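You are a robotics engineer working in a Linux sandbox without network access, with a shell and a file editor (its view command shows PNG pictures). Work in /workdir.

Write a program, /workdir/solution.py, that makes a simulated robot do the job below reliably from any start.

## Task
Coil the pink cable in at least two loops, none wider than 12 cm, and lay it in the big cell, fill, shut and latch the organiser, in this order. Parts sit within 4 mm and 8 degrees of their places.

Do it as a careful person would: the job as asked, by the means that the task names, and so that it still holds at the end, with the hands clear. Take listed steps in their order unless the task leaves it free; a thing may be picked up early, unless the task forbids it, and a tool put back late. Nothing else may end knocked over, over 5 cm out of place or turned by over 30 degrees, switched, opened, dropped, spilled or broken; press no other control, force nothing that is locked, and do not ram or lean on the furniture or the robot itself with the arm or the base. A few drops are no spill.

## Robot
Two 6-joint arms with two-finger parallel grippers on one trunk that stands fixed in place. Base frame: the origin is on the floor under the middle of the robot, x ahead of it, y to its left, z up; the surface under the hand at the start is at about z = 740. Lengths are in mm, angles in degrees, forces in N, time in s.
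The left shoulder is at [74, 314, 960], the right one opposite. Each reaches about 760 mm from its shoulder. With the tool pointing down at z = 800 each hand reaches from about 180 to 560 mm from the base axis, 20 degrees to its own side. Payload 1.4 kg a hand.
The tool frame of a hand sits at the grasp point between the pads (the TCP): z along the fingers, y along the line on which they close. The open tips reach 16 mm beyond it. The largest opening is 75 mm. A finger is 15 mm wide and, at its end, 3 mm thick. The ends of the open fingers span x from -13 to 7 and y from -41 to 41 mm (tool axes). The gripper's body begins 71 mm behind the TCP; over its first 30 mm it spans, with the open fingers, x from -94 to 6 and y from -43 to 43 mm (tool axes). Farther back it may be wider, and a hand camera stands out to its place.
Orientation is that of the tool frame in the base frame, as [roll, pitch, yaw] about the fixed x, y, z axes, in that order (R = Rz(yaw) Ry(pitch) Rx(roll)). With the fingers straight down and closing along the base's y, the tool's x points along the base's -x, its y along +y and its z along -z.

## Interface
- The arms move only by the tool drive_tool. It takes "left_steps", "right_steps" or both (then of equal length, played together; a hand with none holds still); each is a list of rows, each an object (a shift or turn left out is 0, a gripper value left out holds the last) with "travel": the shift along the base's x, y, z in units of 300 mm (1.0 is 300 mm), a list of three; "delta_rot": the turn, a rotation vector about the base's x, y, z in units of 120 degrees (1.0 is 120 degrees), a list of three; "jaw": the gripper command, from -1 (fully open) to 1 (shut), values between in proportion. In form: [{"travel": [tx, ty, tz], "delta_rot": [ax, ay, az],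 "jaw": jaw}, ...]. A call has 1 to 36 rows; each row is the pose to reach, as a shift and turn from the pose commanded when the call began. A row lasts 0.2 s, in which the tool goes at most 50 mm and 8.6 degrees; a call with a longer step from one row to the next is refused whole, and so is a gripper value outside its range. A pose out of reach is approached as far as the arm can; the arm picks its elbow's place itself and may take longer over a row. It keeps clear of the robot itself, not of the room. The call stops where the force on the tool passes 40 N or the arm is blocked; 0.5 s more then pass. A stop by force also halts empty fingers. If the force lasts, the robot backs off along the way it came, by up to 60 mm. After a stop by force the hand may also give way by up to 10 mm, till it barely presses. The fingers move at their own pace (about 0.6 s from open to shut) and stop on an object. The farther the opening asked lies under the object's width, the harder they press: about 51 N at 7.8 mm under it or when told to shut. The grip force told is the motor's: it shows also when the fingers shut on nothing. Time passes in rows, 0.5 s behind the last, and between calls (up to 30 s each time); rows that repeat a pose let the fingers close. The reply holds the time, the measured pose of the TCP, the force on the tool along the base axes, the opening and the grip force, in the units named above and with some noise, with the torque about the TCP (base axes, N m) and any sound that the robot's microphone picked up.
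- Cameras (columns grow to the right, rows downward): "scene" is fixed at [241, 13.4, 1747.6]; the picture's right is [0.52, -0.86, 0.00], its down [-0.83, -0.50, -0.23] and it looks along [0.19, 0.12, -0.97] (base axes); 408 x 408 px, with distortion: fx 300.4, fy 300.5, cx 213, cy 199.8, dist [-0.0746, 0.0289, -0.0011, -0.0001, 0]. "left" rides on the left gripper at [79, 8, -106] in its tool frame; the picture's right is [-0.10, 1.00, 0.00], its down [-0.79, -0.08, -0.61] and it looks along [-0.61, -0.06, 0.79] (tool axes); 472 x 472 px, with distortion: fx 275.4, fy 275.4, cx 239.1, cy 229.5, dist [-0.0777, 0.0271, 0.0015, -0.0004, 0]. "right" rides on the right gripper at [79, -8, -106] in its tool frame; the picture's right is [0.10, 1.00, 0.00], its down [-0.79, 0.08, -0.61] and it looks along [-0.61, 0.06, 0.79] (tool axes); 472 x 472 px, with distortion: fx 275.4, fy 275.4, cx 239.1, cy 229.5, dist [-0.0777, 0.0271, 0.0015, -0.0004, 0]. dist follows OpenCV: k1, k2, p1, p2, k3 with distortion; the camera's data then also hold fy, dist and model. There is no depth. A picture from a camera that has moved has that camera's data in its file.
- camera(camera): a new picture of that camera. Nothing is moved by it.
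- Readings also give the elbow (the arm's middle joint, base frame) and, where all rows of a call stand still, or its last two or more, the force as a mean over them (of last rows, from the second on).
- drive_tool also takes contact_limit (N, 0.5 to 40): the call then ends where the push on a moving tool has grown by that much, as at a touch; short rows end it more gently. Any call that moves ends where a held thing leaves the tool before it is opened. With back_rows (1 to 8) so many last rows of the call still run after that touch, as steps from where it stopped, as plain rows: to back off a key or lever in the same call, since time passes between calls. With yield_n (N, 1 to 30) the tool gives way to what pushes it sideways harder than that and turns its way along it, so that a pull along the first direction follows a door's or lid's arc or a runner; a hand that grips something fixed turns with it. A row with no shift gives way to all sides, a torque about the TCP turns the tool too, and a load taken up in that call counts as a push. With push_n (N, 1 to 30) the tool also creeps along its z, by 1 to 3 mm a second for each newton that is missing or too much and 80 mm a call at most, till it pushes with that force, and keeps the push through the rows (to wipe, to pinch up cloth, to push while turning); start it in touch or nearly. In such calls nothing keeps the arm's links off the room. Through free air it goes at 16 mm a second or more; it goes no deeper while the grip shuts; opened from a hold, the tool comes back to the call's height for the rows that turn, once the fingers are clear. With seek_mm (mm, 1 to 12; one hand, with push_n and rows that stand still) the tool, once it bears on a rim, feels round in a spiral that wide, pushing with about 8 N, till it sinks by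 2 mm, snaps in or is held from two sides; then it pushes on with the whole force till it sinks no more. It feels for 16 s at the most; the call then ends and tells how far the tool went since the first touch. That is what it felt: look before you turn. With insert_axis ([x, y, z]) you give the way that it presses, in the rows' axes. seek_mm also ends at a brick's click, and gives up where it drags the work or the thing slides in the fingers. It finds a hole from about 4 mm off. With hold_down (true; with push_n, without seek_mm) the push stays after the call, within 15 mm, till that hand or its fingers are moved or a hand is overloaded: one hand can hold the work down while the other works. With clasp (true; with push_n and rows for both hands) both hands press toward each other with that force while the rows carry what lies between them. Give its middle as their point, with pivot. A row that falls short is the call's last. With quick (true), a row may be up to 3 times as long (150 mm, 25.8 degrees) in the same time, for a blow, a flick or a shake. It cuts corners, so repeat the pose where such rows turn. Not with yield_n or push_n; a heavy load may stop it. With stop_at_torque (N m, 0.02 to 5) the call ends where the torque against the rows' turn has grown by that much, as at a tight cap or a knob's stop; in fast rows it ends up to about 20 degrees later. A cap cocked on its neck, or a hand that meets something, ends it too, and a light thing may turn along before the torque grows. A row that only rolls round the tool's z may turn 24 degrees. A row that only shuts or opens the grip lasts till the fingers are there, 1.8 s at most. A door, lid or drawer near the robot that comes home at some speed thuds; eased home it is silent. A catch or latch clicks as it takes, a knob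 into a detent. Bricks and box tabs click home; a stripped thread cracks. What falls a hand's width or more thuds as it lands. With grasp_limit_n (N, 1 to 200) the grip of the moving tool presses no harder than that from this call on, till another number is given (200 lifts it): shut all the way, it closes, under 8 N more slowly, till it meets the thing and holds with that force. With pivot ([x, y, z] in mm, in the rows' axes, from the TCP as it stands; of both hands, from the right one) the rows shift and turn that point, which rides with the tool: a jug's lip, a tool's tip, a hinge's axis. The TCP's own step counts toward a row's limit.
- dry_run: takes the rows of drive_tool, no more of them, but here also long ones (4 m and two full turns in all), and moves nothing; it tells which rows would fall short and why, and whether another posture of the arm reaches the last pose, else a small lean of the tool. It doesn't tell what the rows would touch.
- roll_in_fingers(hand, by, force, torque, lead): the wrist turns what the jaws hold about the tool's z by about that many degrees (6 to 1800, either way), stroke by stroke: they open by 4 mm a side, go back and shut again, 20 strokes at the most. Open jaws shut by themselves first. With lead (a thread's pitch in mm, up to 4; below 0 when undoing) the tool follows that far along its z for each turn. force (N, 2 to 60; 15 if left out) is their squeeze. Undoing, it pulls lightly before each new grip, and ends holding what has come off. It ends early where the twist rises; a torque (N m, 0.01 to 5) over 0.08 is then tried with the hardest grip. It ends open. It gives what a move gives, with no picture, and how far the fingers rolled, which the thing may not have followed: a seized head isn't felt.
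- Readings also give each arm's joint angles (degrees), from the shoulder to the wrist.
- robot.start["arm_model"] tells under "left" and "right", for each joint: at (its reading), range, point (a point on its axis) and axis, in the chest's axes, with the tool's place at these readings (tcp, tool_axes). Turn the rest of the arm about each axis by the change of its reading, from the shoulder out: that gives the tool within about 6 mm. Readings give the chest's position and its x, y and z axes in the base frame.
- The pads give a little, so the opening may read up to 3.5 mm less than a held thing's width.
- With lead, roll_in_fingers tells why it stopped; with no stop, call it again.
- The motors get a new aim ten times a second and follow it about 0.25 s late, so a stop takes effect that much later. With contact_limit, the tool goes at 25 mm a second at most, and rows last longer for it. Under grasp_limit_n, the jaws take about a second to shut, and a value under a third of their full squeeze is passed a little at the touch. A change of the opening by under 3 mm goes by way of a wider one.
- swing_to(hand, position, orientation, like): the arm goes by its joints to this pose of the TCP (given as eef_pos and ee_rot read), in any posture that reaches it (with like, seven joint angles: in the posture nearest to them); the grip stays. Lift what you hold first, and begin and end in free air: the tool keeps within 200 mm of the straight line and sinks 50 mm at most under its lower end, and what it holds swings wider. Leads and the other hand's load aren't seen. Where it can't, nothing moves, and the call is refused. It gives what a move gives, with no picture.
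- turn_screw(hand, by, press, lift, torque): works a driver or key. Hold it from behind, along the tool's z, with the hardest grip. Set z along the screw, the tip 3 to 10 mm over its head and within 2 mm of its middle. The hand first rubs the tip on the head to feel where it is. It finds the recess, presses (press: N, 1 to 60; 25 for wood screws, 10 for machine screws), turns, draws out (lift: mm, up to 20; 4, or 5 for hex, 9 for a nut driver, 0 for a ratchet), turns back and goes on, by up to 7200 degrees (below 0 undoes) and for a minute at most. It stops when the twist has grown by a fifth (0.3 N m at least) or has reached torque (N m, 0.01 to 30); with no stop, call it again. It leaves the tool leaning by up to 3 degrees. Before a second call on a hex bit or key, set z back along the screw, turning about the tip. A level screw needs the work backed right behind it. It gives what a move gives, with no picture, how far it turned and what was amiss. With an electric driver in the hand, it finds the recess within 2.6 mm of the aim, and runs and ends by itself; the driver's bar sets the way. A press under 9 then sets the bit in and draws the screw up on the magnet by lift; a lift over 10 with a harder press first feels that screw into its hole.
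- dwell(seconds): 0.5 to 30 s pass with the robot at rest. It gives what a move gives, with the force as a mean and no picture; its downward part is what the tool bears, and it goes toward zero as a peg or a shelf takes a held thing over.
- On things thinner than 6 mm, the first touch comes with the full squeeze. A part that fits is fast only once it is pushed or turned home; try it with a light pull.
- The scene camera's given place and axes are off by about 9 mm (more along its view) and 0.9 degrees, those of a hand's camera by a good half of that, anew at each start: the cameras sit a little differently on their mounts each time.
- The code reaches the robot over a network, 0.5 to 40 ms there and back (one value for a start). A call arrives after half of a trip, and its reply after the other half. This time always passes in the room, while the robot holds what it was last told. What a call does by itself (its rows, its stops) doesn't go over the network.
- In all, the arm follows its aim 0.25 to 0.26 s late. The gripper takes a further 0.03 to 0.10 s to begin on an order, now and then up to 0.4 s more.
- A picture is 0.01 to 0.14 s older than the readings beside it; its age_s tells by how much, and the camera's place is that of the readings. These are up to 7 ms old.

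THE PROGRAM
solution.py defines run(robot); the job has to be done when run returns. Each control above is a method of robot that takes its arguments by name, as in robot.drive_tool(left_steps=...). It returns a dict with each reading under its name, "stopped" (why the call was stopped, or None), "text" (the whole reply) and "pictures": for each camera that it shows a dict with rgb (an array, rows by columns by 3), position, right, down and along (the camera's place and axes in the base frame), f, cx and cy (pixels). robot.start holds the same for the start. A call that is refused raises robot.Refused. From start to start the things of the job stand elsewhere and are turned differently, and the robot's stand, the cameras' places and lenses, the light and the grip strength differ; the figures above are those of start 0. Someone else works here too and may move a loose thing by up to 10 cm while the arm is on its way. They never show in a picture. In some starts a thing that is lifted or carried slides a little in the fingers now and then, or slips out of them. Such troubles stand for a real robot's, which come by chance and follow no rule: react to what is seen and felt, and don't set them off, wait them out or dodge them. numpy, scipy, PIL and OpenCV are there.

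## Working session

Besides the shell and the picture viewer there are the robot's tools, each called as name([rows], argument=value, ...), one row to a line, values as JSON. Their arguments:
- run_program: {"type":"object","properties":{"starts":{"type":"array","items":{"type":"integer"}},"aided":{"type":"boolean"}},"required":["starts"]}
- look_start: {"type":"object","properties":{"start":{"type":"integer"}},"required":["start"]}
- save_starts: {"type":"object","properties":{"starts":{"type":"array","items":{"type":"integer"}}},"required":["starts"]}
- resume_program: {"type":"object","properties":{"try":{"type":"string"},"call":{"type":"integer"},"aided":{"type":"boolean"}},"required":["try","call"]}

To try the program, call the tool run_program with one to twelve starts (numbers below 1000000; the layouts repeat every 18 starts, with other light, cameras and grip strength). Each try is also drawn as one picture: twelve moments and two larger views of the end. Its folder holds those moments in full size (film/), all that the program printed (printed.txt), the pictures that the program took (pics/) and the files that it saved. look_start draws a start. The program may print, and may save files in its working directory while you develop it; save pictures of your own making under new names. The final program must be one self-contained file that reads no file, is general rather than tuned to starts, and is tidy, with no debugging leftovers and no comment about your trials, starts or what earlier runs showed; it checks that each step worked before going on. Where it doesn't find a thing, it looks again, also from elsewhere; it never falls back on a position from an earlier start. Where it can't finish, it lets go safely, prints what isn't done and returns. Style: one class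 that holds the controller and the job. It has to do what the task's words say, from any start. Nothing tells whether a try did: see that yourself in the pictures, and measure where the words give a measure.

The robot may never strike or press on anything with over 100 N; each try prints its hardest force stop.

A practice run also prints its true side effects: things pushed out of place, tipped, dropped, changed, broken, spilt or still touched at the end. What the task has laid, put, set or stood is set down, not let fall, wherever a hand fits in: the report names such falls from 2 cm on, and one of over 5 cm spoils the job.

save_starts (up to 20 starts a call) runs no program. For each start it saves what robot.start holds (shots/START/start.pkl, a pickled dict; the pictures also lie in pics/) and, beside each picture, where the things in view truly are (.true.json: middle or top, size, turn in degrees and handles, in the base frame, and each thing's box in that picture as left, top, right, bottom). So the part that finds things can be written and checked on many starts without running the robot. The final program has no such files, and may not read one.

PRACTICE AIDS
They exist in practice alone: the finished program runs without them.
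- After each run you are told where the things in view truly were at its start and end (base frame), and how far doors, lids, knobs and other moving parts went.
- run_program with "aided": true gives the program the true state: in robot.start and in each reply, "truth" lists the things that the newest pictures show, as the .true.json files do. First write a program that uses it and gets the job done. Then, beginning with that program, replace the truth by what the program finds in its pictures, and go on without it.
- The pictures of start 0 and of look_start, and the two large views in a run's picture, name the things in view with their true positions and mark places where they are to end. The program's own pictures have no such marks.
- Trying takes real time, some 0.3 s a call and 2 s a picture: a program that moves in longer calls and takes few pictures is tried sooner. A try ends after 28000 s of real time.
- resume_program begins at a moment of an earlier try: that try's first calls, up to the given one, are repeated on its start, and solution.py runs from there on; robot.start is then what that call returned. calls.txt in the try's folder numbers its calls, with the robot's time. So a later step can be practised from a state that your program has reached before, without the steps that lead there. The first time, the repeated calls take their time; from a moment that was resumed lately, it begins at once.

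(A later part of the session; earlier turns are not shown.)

View /workdir/v/a.png

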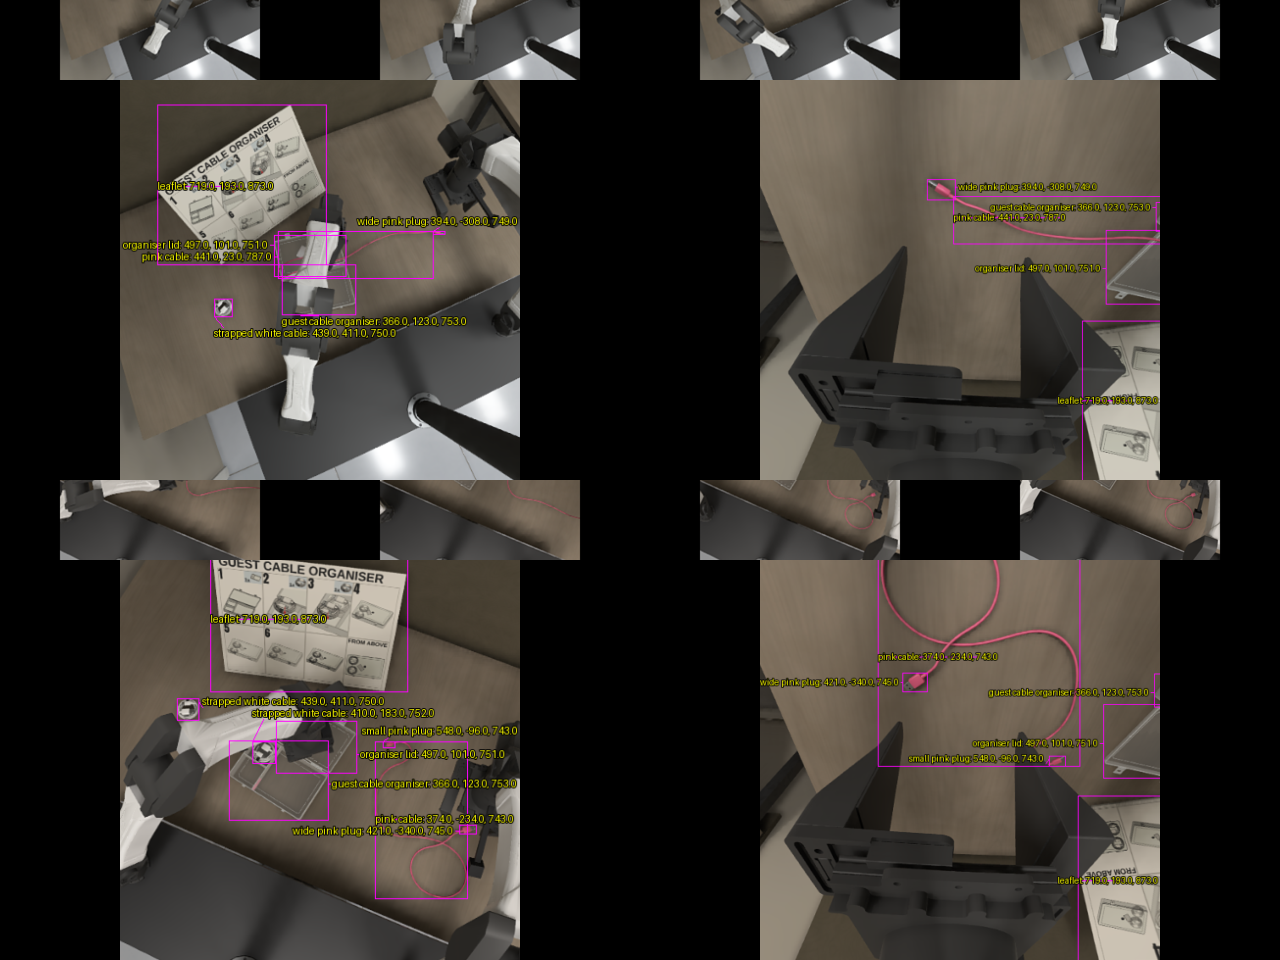

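```bash
cd /workdir; wc -l dev/*.py; nproc
```

```text
    56 dev/base.py
    19 dev/cal1.py
    23 dev/cal2.py
    17 dev/cam.py
     8 dev/chk.py
    15 dev/ctrace.py
    12 dev/hook.py
   651 dev/job.py
   713 dev/job_kink.py
    29 dev/kin.py
     9 dev/mont.py
    26 dev/off.py
    71 dev/org.py
    36 dev/plan.py
   100 dev/rod.py
    48 dev/t_air.py
    49 dev/t_draw.py
    15 dev/t_dry.py
    23 dev/t_grip.py
    32 dev/t_roll.py
    18 dev/t_see.py
  1970 total
2
```

```bash
cd /workdir; cat dev/job.py
```

```text
"""Coil the pink cable, pack the cable organiser, shut it and latch it."""
from itertools import product

import cv2
import numpy as np
from scipy import ndimage as ndi
from scipy.spatial.transform import Rotation

HANDS = ('left', 'right')
SIDE = {'left': 1, 'right': -1}
JOINTS = [0, 1, 3, 4, 5, 6]         # the joints that move, among the seven readings
TABLE = 740.0
RIM = 767.0                         # top of the organiser's walls
TIP = 16.0                          # the fingertips reach this far beyond the TCP
CAMERA = np.array([79.0, 0.0, -106.0])
HINGE = 66.0                        # behind the middle of the big cell
LID_OPEN = 188.4
PAD = np.array([0.0, 0.0, 13.0])    # where the fingertips pinch, in the tool frame
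TAUT = 786.0                        # height of the taut cable, clear of the organiser


def turn(axis, degrees):
    """Rotation matrix about 'x', 'y', 'z' or a unit vector."""
    axis = np.eye(3)['xyz'.index(axis)] if isinstance(axis, str) else np.asarray(axis, float)
    x, y, z = axis
    cross = np.array([[0, -z, y], [z, 0, -x], [-y, x, 0]])
    angle = np.radians(degrees)
    return np.eye(3) + np.sin(angle) * cross + (1 - np.cos(angle)) * cross @ cross


def spin(vector):
    """Rotation matrix of a rotation vector in degrees."""
    return Rotation.from_rotvec(vector, degrees=True).as_matrix()


def twist(matrix):
    """Rotation vector, in degrees, of a rotation matrix."""
    return Rotation.from_matrix(matrix).as_rotvec(degrees=True)


def facing(yaw, lean=0.0, roll=0.0):
    """Tool axes with the fingers down, the camera behind them as seen along yaw, and the tips leaning ahead."""
    return turn('z', yaw) @ turn('y', -lean) @ turn('x', roll) @ np.diag([-1.0, 1.0, -1.0])


def heading(degrees):
    return np.array([np.cos(np.radians(degrees)), np.sin(np.radians(degrees))])


def bearing(vector):
    return np.degrees(np.arctan2(vector[1], vector[0]))


def wrap(degrees):
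    return (degrees + 180.0) % 360.0 - 180.0


def lid_point(along, depth, angle=LID_OPEN):
    """(back, height) of a point of the lid, `along` from the hinge and `depth` outside its rim."""
    c, s = heading(angle)
    return HINGE - along * c + depth * s, RIM + along * s + depth * c


def organiser_lines():
    """Bright lines of the open organiser as (left, back, height) from the middle of the big cell."""
    def frame(right, left, near, far):
        near, far = np.array(near, float), np.array(far, float)
        trim = 4 * (far - near) / np.linalg.norm(far - near)
        return [((right + 4, *near), (left - 4, *near)), ((right + 4, *far), (left - 4, *far)),
                ((right, *(near + trim)), (right, *(far - trim))), ((left, *(near + trim)), (left, *(far - trim)))]
    lines = frame(-67, 133.5, (-63, RIM), (63, RIM))
    lines += [((66.9, -61, 766.2), (66.9, 61, 766.2)), ((69, 0, 766.2), (131.5, 0, 766.2))]
    lines += frame(-54.9, 121.6, (-50.6, 741.2), (50.6, 741.2))
    lines += frame(-67, 133.2, lid_point(2.2, 0.9), lid_point(127.4, 0.9))
    lines += frame(-54.9, 121.6, lid_point(12.5, 7), lid_point(116.5, 7))
    return np.array(lines, float)


LINES = organiser_lines()
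RIM_LINES, BODY_LINES = 6, 10       # how many of the lines belong to the rim, and to the body


class Job:
    """The controller of the two arms and the job that they do."""

    class Failed(Exception):
        """A step could not be finished."""

    def __init__(self, robot):
        self.robot = robot
        self.reply = robot.start
        chest = np.array(robot.start['chest position'], float)
        self.arm = {}
        for hand in HANDS:
            model = robot.start['arm_model'][hand]
            axes = np.array(model['axis'], float)[JOINTS]
            self.arm[hand] = dict(
                at=np.array(model['at'], float)[JOINTS], range=np.array(model['range'], float)[JOINTS],
                points=np.array(model['point'], float)[JOINTS] + chest,
                axes=axes / np.linalg.norm(axes, axis=1)[:, None], tcp=np.array(model['tcp'], float) + chest,
                tool=Rotation.from_matrix(np.array(model['tool_axes'], float).T).as_matrix())
        self.error = {hand: np.zeros(12) for hand in HANDS}     # joint offsets; camera shift and turn on its mount
        self.command = {hand: self.reading(hand) for hand in HANDS}
        self.target = dict(self.command)
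        self.level = {hand: 0.0 for hand in HANDS}              # how much higher than reckoned the tips touch
        self.bench = None                                       # where the pink cable is coiled
        self.box = None                                         # x, y of the big cell and the heading of its back

    # ---------------------------------------------------------------- kinematics

    def chain(self, hand, angles):
        """Tool pose at these joint angles, with a point on each joint's axis and that axis."""
        arm = self.arm[hand]
        rot, shift, points, axes = np.eye(3), np.zeros(3), [], []
        for point, axis, change in zip(arm['points'], arm['axes'], angles - arm['at']):
            points.append(rot @ point + shift)
            axes.append(rot @ axis)
            step = turn(axis, change)
            shift = rot @ (point - step @ point) + shift
            rot = rot @ step
        return rot @ arm['tcp'] + shift, rot @ arm['tool'], np.array(points), np.array(axes)

    def solve(self, hand, pos, rot, margin=2.0):
        """Joint readings that truly put the tool at this pose, or None."""
        arm, offset = self.arm[hand], self.error[hand][:6]
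        low, high = arm['range'][:, 0] + margin, arm['range'][:, 1] - margin
        base = bearing(pos[:2] - arm['points'][0, :2]) * arm['axes'][0, 2]
        wrist = wrap(bearing(-rot[:2, 0]) - base * arm['axes'][0, 2]) * np.sign(arm['axes'][5, 2])
        angles = np.clip([base, 25, 95, 55, 90, wrist], low, high)
        for _ in range(50):
            p, r, points, axes = self.chain(hand, angles + offset)
            miss = np.r_[pos - p, np.radians(twist(rot @ r.T)) * 150]
            size = np.linalg.norm(miss)
            if size < 0.1:
                return angles
            jac = np.vstack([np.cross(axes, p - points).T, axes.T * 150])
            step = np.linalg.solve(jac.T @ jac + 25 * np.eye(6), jac.T @ miss * min(1, 100 / size))
            angles = np.clip(angles + np.degrees(step), low, high)
        return None

    def reachable(self, hand, pos, rot, margin=4.0):
        """Whether the arm reaches this pose with the hand clear of the robot's platform."""
        parts = pos + np.array([CAMERA, CAMERA + [15, 0, -20], [-94, 43, -85], [-94, -43, -85], [0, 43, -85],
                                [0, -43, -85], [-120, 0, -150]]) @ rot.T
        if np.any((parts[:, 0] < 188) & (parts[:, 2] < 915)):
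            return False
        return self.solve(hand, np.asarray(pos, float), rot, margin) is not None

    def angles(self, hand):
        return np.array(self.reply[hand + '_joint angles'], float)[JOINTS]

    def reading(self, hand):
        return (np.array(self.reply[hand + '_eef_pos'], float),
                Rotation.from_euler('xyz', self.reply[hand + '_ee_rot'], degrees=True).as_matrix())

    def corrected(self, hand, angles, pos, rot):
        """Where something on the hand truly is that is read at this pose."""
        p0, r0, _, _ = self.chain(hand, angles)
        p1, r1, _, _ = self.chain(hand, angles + self.error[hand][:6])
        fix = r1 @ r0.T
        return p1 + fix @ (pos - p0), fix @ rot

    def pose(self, hand):
        return self.corrected(hand, self.angles(hand), *self.reading(hand))

    def opening(self, hand):
        return self.reply[hand + '_grip_width']

    # ---------------------------------------------------------------- motion

    def swivel(self, hand, angles):
        """How far the first and the last joint together turn a hand about the vertical."""
        signs = np.sign(self.arm[hand]['axes'][:, 2])
        return angles[0] * signs[0] + angles[5] * signs[5]

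    def path(self, hand, start, pos, rot, step, angle):
        """Rows needed, course and end of the straight way from a commanded (place, axes, joints) to a true pose."""
        angles = self.solve(hand, pos, rot, 0.5)
        if angles is None:
            raise self.Failed(f'the {hand} hand cannot reach {np.round(pos)}')
        (p0, r0, before), (p1, r1, _, _) = start, self.chain(hand, angles)
        total = r1 @ r0.T
        yaw = bearing([total[0, 0] + total[1, 1], total[1, 0] - total[0, 1]])
        wanted = self.swivel(hand, angles) - self.swivel(hand, before)
        yaw = wanted + wrap(yaw - wanted)       # the way round that the wrist's range allows
        tilt = twist(turn('z', -yaw) @ total)
        swing = np.hypot(abs(yaw) + abs(tilt[2]), np.linalg.norm(tilt[:2]))
        return (int(np.ceil(max(np.linalg.norm(p1 - p0) / step, swing / angle, 1))),
                lambda share: (p0 + (p1 - p0) * share, turn('z', yaw * share) @ spin(tilt * share) @ r0), (p1, r1, angles))

    def drive(self, *goals, step=45.0, angle=8.3, jaw=None, hold=0, **options):
        """Take the hands along straight lines through true poses {hand: (position, axes)}; False if they fell short."""
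        last = {hand: (*self.command[hand], self.angles(hand)) for hand in goals[0]}
        poses = []
        for goal in goals:
            paths = {hand: self.path(hand, last[hand], np.array(pos, float), rot, step, angle)
                     for hand, (pos, rot) in goal.items()}
            count = max(path[0] for path in paths.values())
            poses += [{hand: path[1]((k + 1) / count) for hand, path in paths.items()} for k in range(count)]
            last = {hand: path[2] for hand, path in paths.items()}
        self.target.update({hand: (np.array(pos, float), rot) for hand, (pos, rot) in goals[-1].items()})
        poses += poses[-1:] * hold
        for part in np.array_split(np.array(poses), (len(poses) + 19) // 20):
            rows = {}
            for hand in last:
                p0, r0 = self.command[hand]
                steps = [dict(travel=list((p - p0) / 300), delta_rot=list(twist(r @ r0.T) / 120))
                         for p, r in (pose[hand] for pose in part)]
                if jaw is not None:
                    steps[0]['jaw'] = float(np.clip(1 - jaw / 37.5, -1, 1))
                rows[hand + '_steps'], self.command[hand] = steps, part[-1][hand]
            self.reply = self.robot.drive_tool(**rows, **options)
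            behind = max(np.linalg.norm(self.reading(hand)[0] - self.command[hand][0]) for hand in last)
            if self.reply['stopped'] or 'out of reach' in self.reply['text'] or behind > 35:
                self.note('short:', round(behind), [l for l in self.reply['text'].split('\n') if not l.startswith(('left_', 'right_', 'chest', 't:'))])
                for hand in last:
                    self.command[hand], self.target[hand] = self.reading(hand), self.pose(hand)
                return False
        return True

    def move(self, hand, pos=None, rot=None, **options):
        pos = self.target[hand][0] if pos is None else pos
        rot = self.target[hand][1] if rot is None else rot
        return self.drive({hand: (pos, rot)}, **options)

    def grip(self, hand, width, hold=0, **options):
        """Open to this width; 0 shuts the fingers with their full squeeze."""
        return self.move(hand, jaw=width, hold=hold, **options)

    def park(self, hand):
        """Take a hand up and out to its own side."""
        pos, rot = self.pose(hand)
        if pos[2] < 880:
            self.rise(hand, 890)
        self.move(hand, [280, 440 * SIDE[hand], 950], facing(10 * SIDE[hand]))

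    def rise(self, hand, height):
        """Go straight up, as near to this height as the arm reaches."""
        pos, rot = self.target[hand]
        for z in np.arange(height, pos[2], -15.0):
            if self.solve(hand, np.r_[pos[:2], z], rot) is not None:
                return self.move(hand, np.r_[pos[:2], z])
        return False

    def tip(self, hand):
        pos, rot = self.pose(hand)
        return pos + rot @ PAD

    def tilted(self, hand, point, yaw, tilt):
        """Tool axes for this yaw with the fingers pointing outward from the arm's first axis by tilt."""
        return turn(np.r_[heading(self.radial(hand, point) - 90), 0], tilt) @ facing(yaw)

    def resting(self, hand, point, rot, width, surface):
        """Place of the TCP with the pads round a point and the lowest corner of the fingers on a surface."""
        low = TIP * -rot[2, 2] + 6 * abs(rot[2, 0]) + width / 2 * abs(rot[2, 1])
        return np.r_[np.asarray(point)[:2] - (rot @ PAD)[:2], surface + low + self.level[hand]]

    def stance(self, hand, point, yaw, surface=TABLE, clear=60.0):
        """The most upright tool axes, near this yaw, that reach a point and keep the wrist off what stands behind."""
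        for lean, aside in sorted(product((0, 10, 20, 30, 38, 46), (0, -12, 12, -24, 24, -36, 36)),
                                  key=lambda option: option[0] + 1.5 * abs(option[1])):
            outward = np.sign(np.cos(np.radians(yaw + aside - self.radial(hand, point))))
            rot = facing(yaw + aside, lean * outward)
            pos = self.resting(hand, point, rot, 0, surface)
            front = (pos + np.array([[-130, 0, -130], [-94, 43, -71], [-94, -43, -71], CAMERA]) @ rot.T)[:, 0].max()
            if front < max(570, point[0] + 45) and all(self.reachable(hand, pos + [0, 0, up], rot) for up in (-8, clear)):
                return rot
        return None

    def pinch(self, hand, point, rot, width, surface=TABLE):
        """Set the open fingertips lightly on the surface round a point and shut them; gives the opening."""
        pos = self.resting(hand, point, rot, width, surface)
        self.move(hand, pos + [0, 0, 45], rot, jaw=width)
        self.move(hand, pos + [0, 0, 9], step=20)
        lag = np.clip(self.pose(hand)[0] - self.target[hand][0], -8, 8)
        for deeper in (4, 8, 12):
            self.move(hand, pos - lag - [0, 0, deeper], step=5, hold=1)
            above = self.pose(hand)[0][2] - pos[2]
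            if above + deeper > 2.0:
                break
        self.note('pinch', hand, np.round(point), width, 'lag', lag, 'err', self.pose(hand)[0] - pos, deeper, self.reply[hand + '_ft_force'])
        self.level[hand] += np.clip(above, -4, 1)
        self.move(hand, pos - lag + [0, 0, min(above, 1) - 2], jaw=0, hold=3)
        return self.opening(hand)

    def note(self, *words):
        print(round(self.reply['t'], 1), *words, file=open('log.txt', 'a'))

    # ---------------------------------------------------------------- pictures

    def picture(self, hand):
        """A picture of a hand's camera with the joint readings that go with it."""
        self.reply = {**self.reply, **self.robot.camera(camera=hand)}
        shot = self.reply['pictures'][hand]
        rgb = np.asarray(shot['rgb'], np.float32)
        return dict(hand=hand, rgb=rgb, angles=self.angles(hand), tool=self.reading(hand),
< truncated lines 297-395 >
... peak = (ridge * np.exp(-0.5 * (offsets / reach) ** 2)).argmax(1)
        inner = np.clip(peak, 1, len(offsets) - 2)
        before, top, after = (ridge[np.arange(len(ridge)), inner + k] for k in (-1, 0, 1))
        offset = offsets[inner] + np.clip(0.25 * (before - after) / np.minimum(before - 2 * top + after, -1e-6), -.5, .5)
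        good = (top > 0.04) & (peak == inner)
        return points[good], (pixels + offset[:, None] * normal)[good], normal[good]

    def edge_terms(self, view, box, found):
        """Distances of found edges from the model's, and their slopes for the arm's errors and the box's pose."""
        points, pixels, normal = found
        hand, (pos, rot) = view['hand'], self.camera(view)
        world = self.placed(points, box)
        now = self.project(view, world, (pos, rot))
        slope = np.stack([((self.project(view, world + 0.1 * e, (pos, rot)) - now) * normal).sum(1) / 0.1
                          for e in np.eye(3)], 1)
        _, tool, pivots, axes = self.chain(hand, view['angles'] + self.error[hand][:6])

        def about(pivot, axis):
            return np.radians((np.cross(axis, world - pivot) * slope).sum(1))
        arm = np.c_[np.transpose([-about(p, a) for p, a in zip(pivots, axes)]), -slope @ tool,
                    np.transpose([-about(pos, a) for a in tool.T])]
        return ((pixels - now) * normal).sum(1), arm, np.c_[slope[:, :2], about(np.r_[box[:2], 0], [0, 0, 1])]

    def fingertips(self, views):
        """Pixels of the two open fingertips, which stand dark in all the views of one hand."""
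        grey = np.median([view['rgb'].mean(2) / np.median(view['rgb'][:200]) for view in views], 0)
        found = []
        for x, y in np.round(self.tip_pixels(views[0])).astype(int):
            patch = ndi.gaussian_filter(grey[y - 40:y + 60, x - 45:x + 45], 0.7)
            level = (np.percentile(patch[-25:], 25) + np.median(patch[:25])) / 2
            labels = ndi.label(ndi.binary_opening(patch < level, np.ones((2, 2))))[0]
            rows, cols = np.nonzero(labels == np.bincount(labels[-1], minlength=2)[1:].argmax() + 1)
            found.append([cols[rows < rows.min() + 3].mean() + x - 45, rows.min() + y - 40.5])
        return np.array(found)

    def tip_pixels(self, view):
        """Where the open fingertips should show in a view."""
        pos, rot = self.corrected(view['hand'], view['angles'], *view['tool'])
        return self.project(view, pos + np.array([[6, -39, 15.5], [6, 39, 15.5]]) @ rot.T)

    def tip_terms(self, view, found):
        """Distances of the found fingertips from the model's, and their slopes for the camera's mount."""
        error, now, slopes = self.error[view['hand']], self.tip_pixels(view), []
        for k in range(6, 12):
            error[k] += 0.01
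            slopes.append((self.tip_pixels(view) - now).ravel() / 0.01)
            error[k] -= 0.01
        return (found - now).ravel(), np.transpose(slopes)

    def calibrate(self, views):
        """Fit both arms' joint offsets and camera mounts, and the organiser's pose, to its lines in the views."""
        self.box = np.median([view['box'] for view in views], 0)
        prior = np.r_[np.tile([2.0] * 5 + [3.0] + [3.5] * 3 + [0.5] * 3, 2), 100, 100, 100] ** -2.0
        own = [[view for view in views if view['hand'] == hand] for hand in HANDS]
        tips = [self.fingertips(some) for some in own]
        for first, (count, reach) in enumerate(((RIM_LINES, 6), (RIM_LINES, 8), (RIM_LINES, 5), (None, 5), (None, 3.5),
                                                (None, 2.5), (None, 2.5))):
            found = [self.edges(view, self.box if first else view['box'], LINES[:count], reach) for view in views]
            for scale in (4, 1, 0.4) if first else (100, 10, 3, 1):
                normal = np.diag(prior)
                pull = -prior * np.r_[self.error['left'], self.error['right'], 0, 0, 0]
                for view, edges in zip(views, found):
                    miss, arm, box = self.edge_terms(view, self.box, edges)
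                    jac = np.zeros((len(miss), 27))
                    jac[:, 12 * HANDS.index(view['hand']):][:, :12], jac[:, 24:] = arm, box
                    weighted = jac.T * 0.25 / (1 + (miss / (scale * reach / 2)) ** 2)
                    normal, pull = normal + weighted @ jac, pull + weighted @ miss
                    view['fit'] = int((np.abs(miss) < 1).sum())
                for k, (some, seen) in enumerate(zip(own, tips)):
                    (miss, jac), mount = self.tip_terms(some[0], seen), slice(12 * k + 6, 12 * k + 12)
                    if abs(miss[1] - miss[3]) < 5:
                        normal[mount, mount] += 10 * jac.T @ jac
                        pull[mount] += 10 * jac.T @ miss
                step = np.linalg.solve(normal, pull)
                self.error = {hand: self.error[hand] + step[12 * k:12 * k + 12] for k, hand in enumerate(HANDS)}
                self.box = self.box + step[24:]

    def survey(self):
        """Find the organiser and calibrate both arms on it."""
        for hand in sorted(HANDS, key=lambda h: -SIDE[h] * self.pose(h)[0][1]):
            self.park(hand)
        views, box = [], None
        for hand in HANDS:
            side = SIDE[hand]
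            for point in ((340, 70), (340, -60), (340, 200), (450, 50)) if box is None else ():
                view = self.look(hand, point, lean=10, height=960)
                score, found = self.spot_box(view) if view else (0, None)
                if score > 20:
                    box = found
                    break
            if box is None:
                self.park(hand)
                continue
            middle = self.placed([30, 25, TABLE], box)
            for swing, lean, roll, height in ((70, 0, 0, 930), (45, 20, 0, 940), (20, 0, 18, 890), (0, 0, 0, 870),
                                              (-10, 25, 0, 900), (-45, 0, -12, 910), (-70, 0, 0, 930)):
                view = self.look(hand, middle, yaw=self.radial(hand, middle) + side * swing, lean=lean,
                                 roll=side * roll, height=height)
                if view:
                    score, view['box'] = self.spot_box(view, box[:2], 60, box[2] + np.arange(-14, 15, 2.0))
                    view['score'] = round(score)
                    if score > 14:
                        views.append(view)
            self.park(hand)
        if any(sum(view['hand'] == hand for view in views) < 3 for hand in HANDS):
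            raise self.Failed('the organiser was not found')
        self.calibrate(views)
        self.target = {hand: self.pose(hand) for hand in HANDS}
        self.note('box', self.box, [(view['score'], view['fit']) for view in views], *self.error.values())
        return views

    # ---------------------------------------------------------------- the pink cable

    @staticmethod
    def pink(view):
        r, g, b = view['rgb'].transpose(2, 0, 1)
        return 3 * (r + 0.5 * b - 1.5 * g) / (r + g + b + 30)

    def pink_map(self, view, centre, half, height=TABLE + 3):
        """How pink the table is round a place, one cell a millimetre; not a number where the view misses it."""
        return self.overhead(view, self.pink(view), np.asarray(centre, float), half, height, fill=np.nan)

    def plugs(self, view, centre, half):
        """The pink plugs in a view, widest first, as (middle of the body, heading that it points to, width)."""
        top = self.pink_map(view, centre, half, TABLE + 5)
        mask = np.nan_to_num(top) > max(0.3, 0.55 * np.percentile(top[top > 0.3], 90) if np.any(top > 0.3) else 1)
        depth = ndi.distance_transform_edt(mask)
        labels, count = ndi.label(ndi.gaussian_filter(depth, 1.0) > 3.7)
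        cells, found = np.argwhere(mask), []
        for label in range(1, count + 1):
            core = np.argwhere(labels == label)
            middle = np.average(core, 0, depth[labels == label] ** 2)
            offsets = cells - middle
            reach = np.linalg.norm(offsets, axis=1)
            neck = offsets[(reach > 15) & (reach < 21)]
            width = 2 * depth[labels == label].max() - 1
            unseen = np.isnan(top[tuple(slice(max(int(c) - 18, 0), int(c) + 19) for c in middle)]).any()
            if len(neck) > 3 and not unseen and np.linalg.norm(neck.mean(0)) > 13 and width < 24:
                found.append((np.asarray(centre)[:2] + middle - half, bearing(-neck.mean(0)), width))
        return sorted(found, key=lambda plug: -plug[2])

    def find_plug(self, hand, places, wanted):
        """Look at one place after another till a plug is seen that passes a test."""
        for place in places:
            view = self.look(hand, place, yaw=0.6 * self.radial(hand, place), lean=10, height=950)
            for plug in self.plugs(view, place, 220) if view else ():
                if wanted(plug):
                    return plug
        return None

    def take_plug(self, hand, plug, flip=0.0, surface=TABLE):
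        """Grip a plug by its body, after a closer look; gives the heading of the plug relative to the hand."""
        point, pointing, width = plug
        rot = self.stance(hand, point, pointing + flip, surface)
        if rot is None:
            return False
        view = self.look(hand, point, yaw=bearing(-rot[:2, 0]), height=870)
        near = [seen for seen in (self.plugs(view, point, 130) if view else []) if abs(seen[2] - width) < 3.5]
        self.note('plug', hand, plug, near)
        if not near:
            return False
        point, pointing, _ = min(near, key=lambda seen: np.linalg.norm(seen[0] - point))
        rot = self.stance(hand, point, pointing + flip, surface)
        if rot is None:
            return False
        if surface > TABLE:
            self.move(hand, self.resting(hand, point, rot, 40, RIM + 40), rot)
        held = 8 < self.pinch(hand, point, rot, 40, surface) < 18
        self.note('held', self.opening(hand))
        if not held:
            self.grip(hand, 40)
        self.move(hand, self.target[hand][0] + [0, 0, 60])
        return held and self.opening(hand) > 4

    def hand_over(self):
        """The right hand lays the wide plug in the big cell and the left takes it from there."""
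        places = [(470, -200), (480, -360), (480, -60), (560, -200), (350, -250), (350, -420)]
        plug = self.find_plug('right', places, lambda plug: plug[2] > 14.5)
        if plug is None or not self.take_plug('right', plug):
            return False
        pointing = 95 - 0.2 * self.box[1]
        spot = self.box[:2] + 12 * heading(pointing)
        for tilt in (0, 10, 20, 30, 40):
            rot = self.tilted('right', spot, pointing, tilt)
            pos = self.resting('right', spot, rot, 32, TABLE + 8)
            if self.reachable('right', pos + [0, 0, 70], rot):
                break
        self.move('right', [min(self.target['right'][0][0], 420), self.target['right'][0][1], 840])
        self.move('right', pos + [0, 0, 70], rot)
        self.move('right', pos, step=25)
        self.grip('right', 32)
        self.move('right', pos + [0, 0, 70])
        self.park('right')
        plug = self.find_plug('left', [spot], lambda plug: np.linalg.norm(plug[0] - spot) < 70)
        return plug is not None and self.take_plug('left', plug, 180, TABLE + 2)

    def anchor(self, point, yaw, least=0.0):
        """Pose of the left hand, leaning outward by at least so much, that holds the end of the cable at a point."""
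        point = np.asarray(point, float)
        for tilt in np.arange(least, 75, 4.0):
            rot = self.tilted('left', point, max(yaw, self.radial('left', point) - 105), tilt)
            if self.solve('left', point - rot @ PAD, rot, 8) is not None:
                break
        return point - rot @ PAD, rot

    def span(self):
        return np.linalg.norm(self.tip('left') - self.tip('right'))

    @staticmethod
    def follow(top, cell, course, length, leeway=50):
        """Cells, 2 mm apart, of the strand that leaves a cell of a pink map on about this course."""
        score = ndi.gaussian_filter(np.clip(np.nan_to_num(top), 0, 0.9), 0.8)
        cell, cells, ahead = np.array(cell, float), [], np.arange(2, 13, 2.0)
        while 2 * len(cells) < length:
            swings = np.arange(-30, 31, 3.0) if cells else np.arange(-leeway, leeway + 1, 3.0)
            rays = cell[:, None, None] + heading(course + swings)[:, :, None] * ahead
            fit = ndi.map_coordinates(score, rays, order=1).mean(1)
            best = (fit - (0.003 if cells else 0.001) * np.abs(swings)).argmax()
            if fit[best] < 0.35:
                break
            course += swings[best]
            cell = cell + 2 * heading(course)
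            cells.append(cell)
        return np.reshape(cells, (-1, 2))

    def trailing(self, view, reach):
        """Place and heading of the cable where it is this far from the plug in the left hand."""
        held, half = self.tip('left'), 220
        eye = self.camera(view)[0]
        top = self.pink_map(view, held[:2], half, held[2] - 5)
        offsets = np.argwhere(np.nan_to_num(top) > 0.45) - half
        ahead = -self.pose('left')[1][:2, 0]
        offsets = offsets[(np.linalg.norm(offsets, axis=1) > 38) & (offsets @ ahead > 0)]
        if not len(offsets):
            return None
        first = offsets[np.linalg.norm(offsets - 30 * ahead, axis=1).argmin()]
        cells = self.follow(top, first + half, bearing(first), 2 * reach, 70)
        self.show(view, held[:2], half, cells, height=held[2] - 5)
        points = eye[:2] + (cells - half + held[:2] - eye[:2]) * (eye[2] - TABLE - 6) / (eye[2] - held[2] + 5)
        far = np.flatnonzero(np.linalg.norm(points - held[:2], axis=1) > reach)
        if not len(far):
            return None
        return points[far[0]], bearing(points[min(far[0] + 4, len(points) - 1)] - points[far[0] - 4])

    def snap(self):
        pass

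    def show(self, view, centre, half, strand=(), cell=None, yaw=0, width=0, height=TABLE + 3):
        im = np.uint8(np.clip(self.overhead(view, view['rgb'][..., ::-1].copy(), centre, half, height) * 1.3, 0, 255))
        for p in strand[::2]: cv2.circle(im, (int(p[1]), int(p[0])), 0, (255, 255, 0), -1)
        for sg in (-1, 1) if cell is not None else ():
            a, b = (cell + sg * (width + 3) / 2 * heading(yaw + 90) + k * heading(yaw) for k in (-6, 6))
            cv2.line(im, (int(a[1]), int(a[0])), (int(b[1]), int(b[0])), (0, 255, 0), 2)
        self.kept = getattr(self, 'kept', []) + [self.pink_map(view, centre, half).astype(np.float16)]; pickle.dump(self.kept, open('maps.pkl', 'wb'))
        self.tiles = getattr(self, 'tiles', []) + [cv2.resize(im[::-1, ::-1], (241, 241), interpolation=cv2.INTER_AREA)]
        tiles = self.tiles + [np.zeros_like(self.tiles[0])] * (-len(self.tiles) % 7)
        cv2.imwrite('tiles.png', np.vstack([np.hstack(tiles[k:k + 7]) for k in range(0, len(tiles), 7)]))
```

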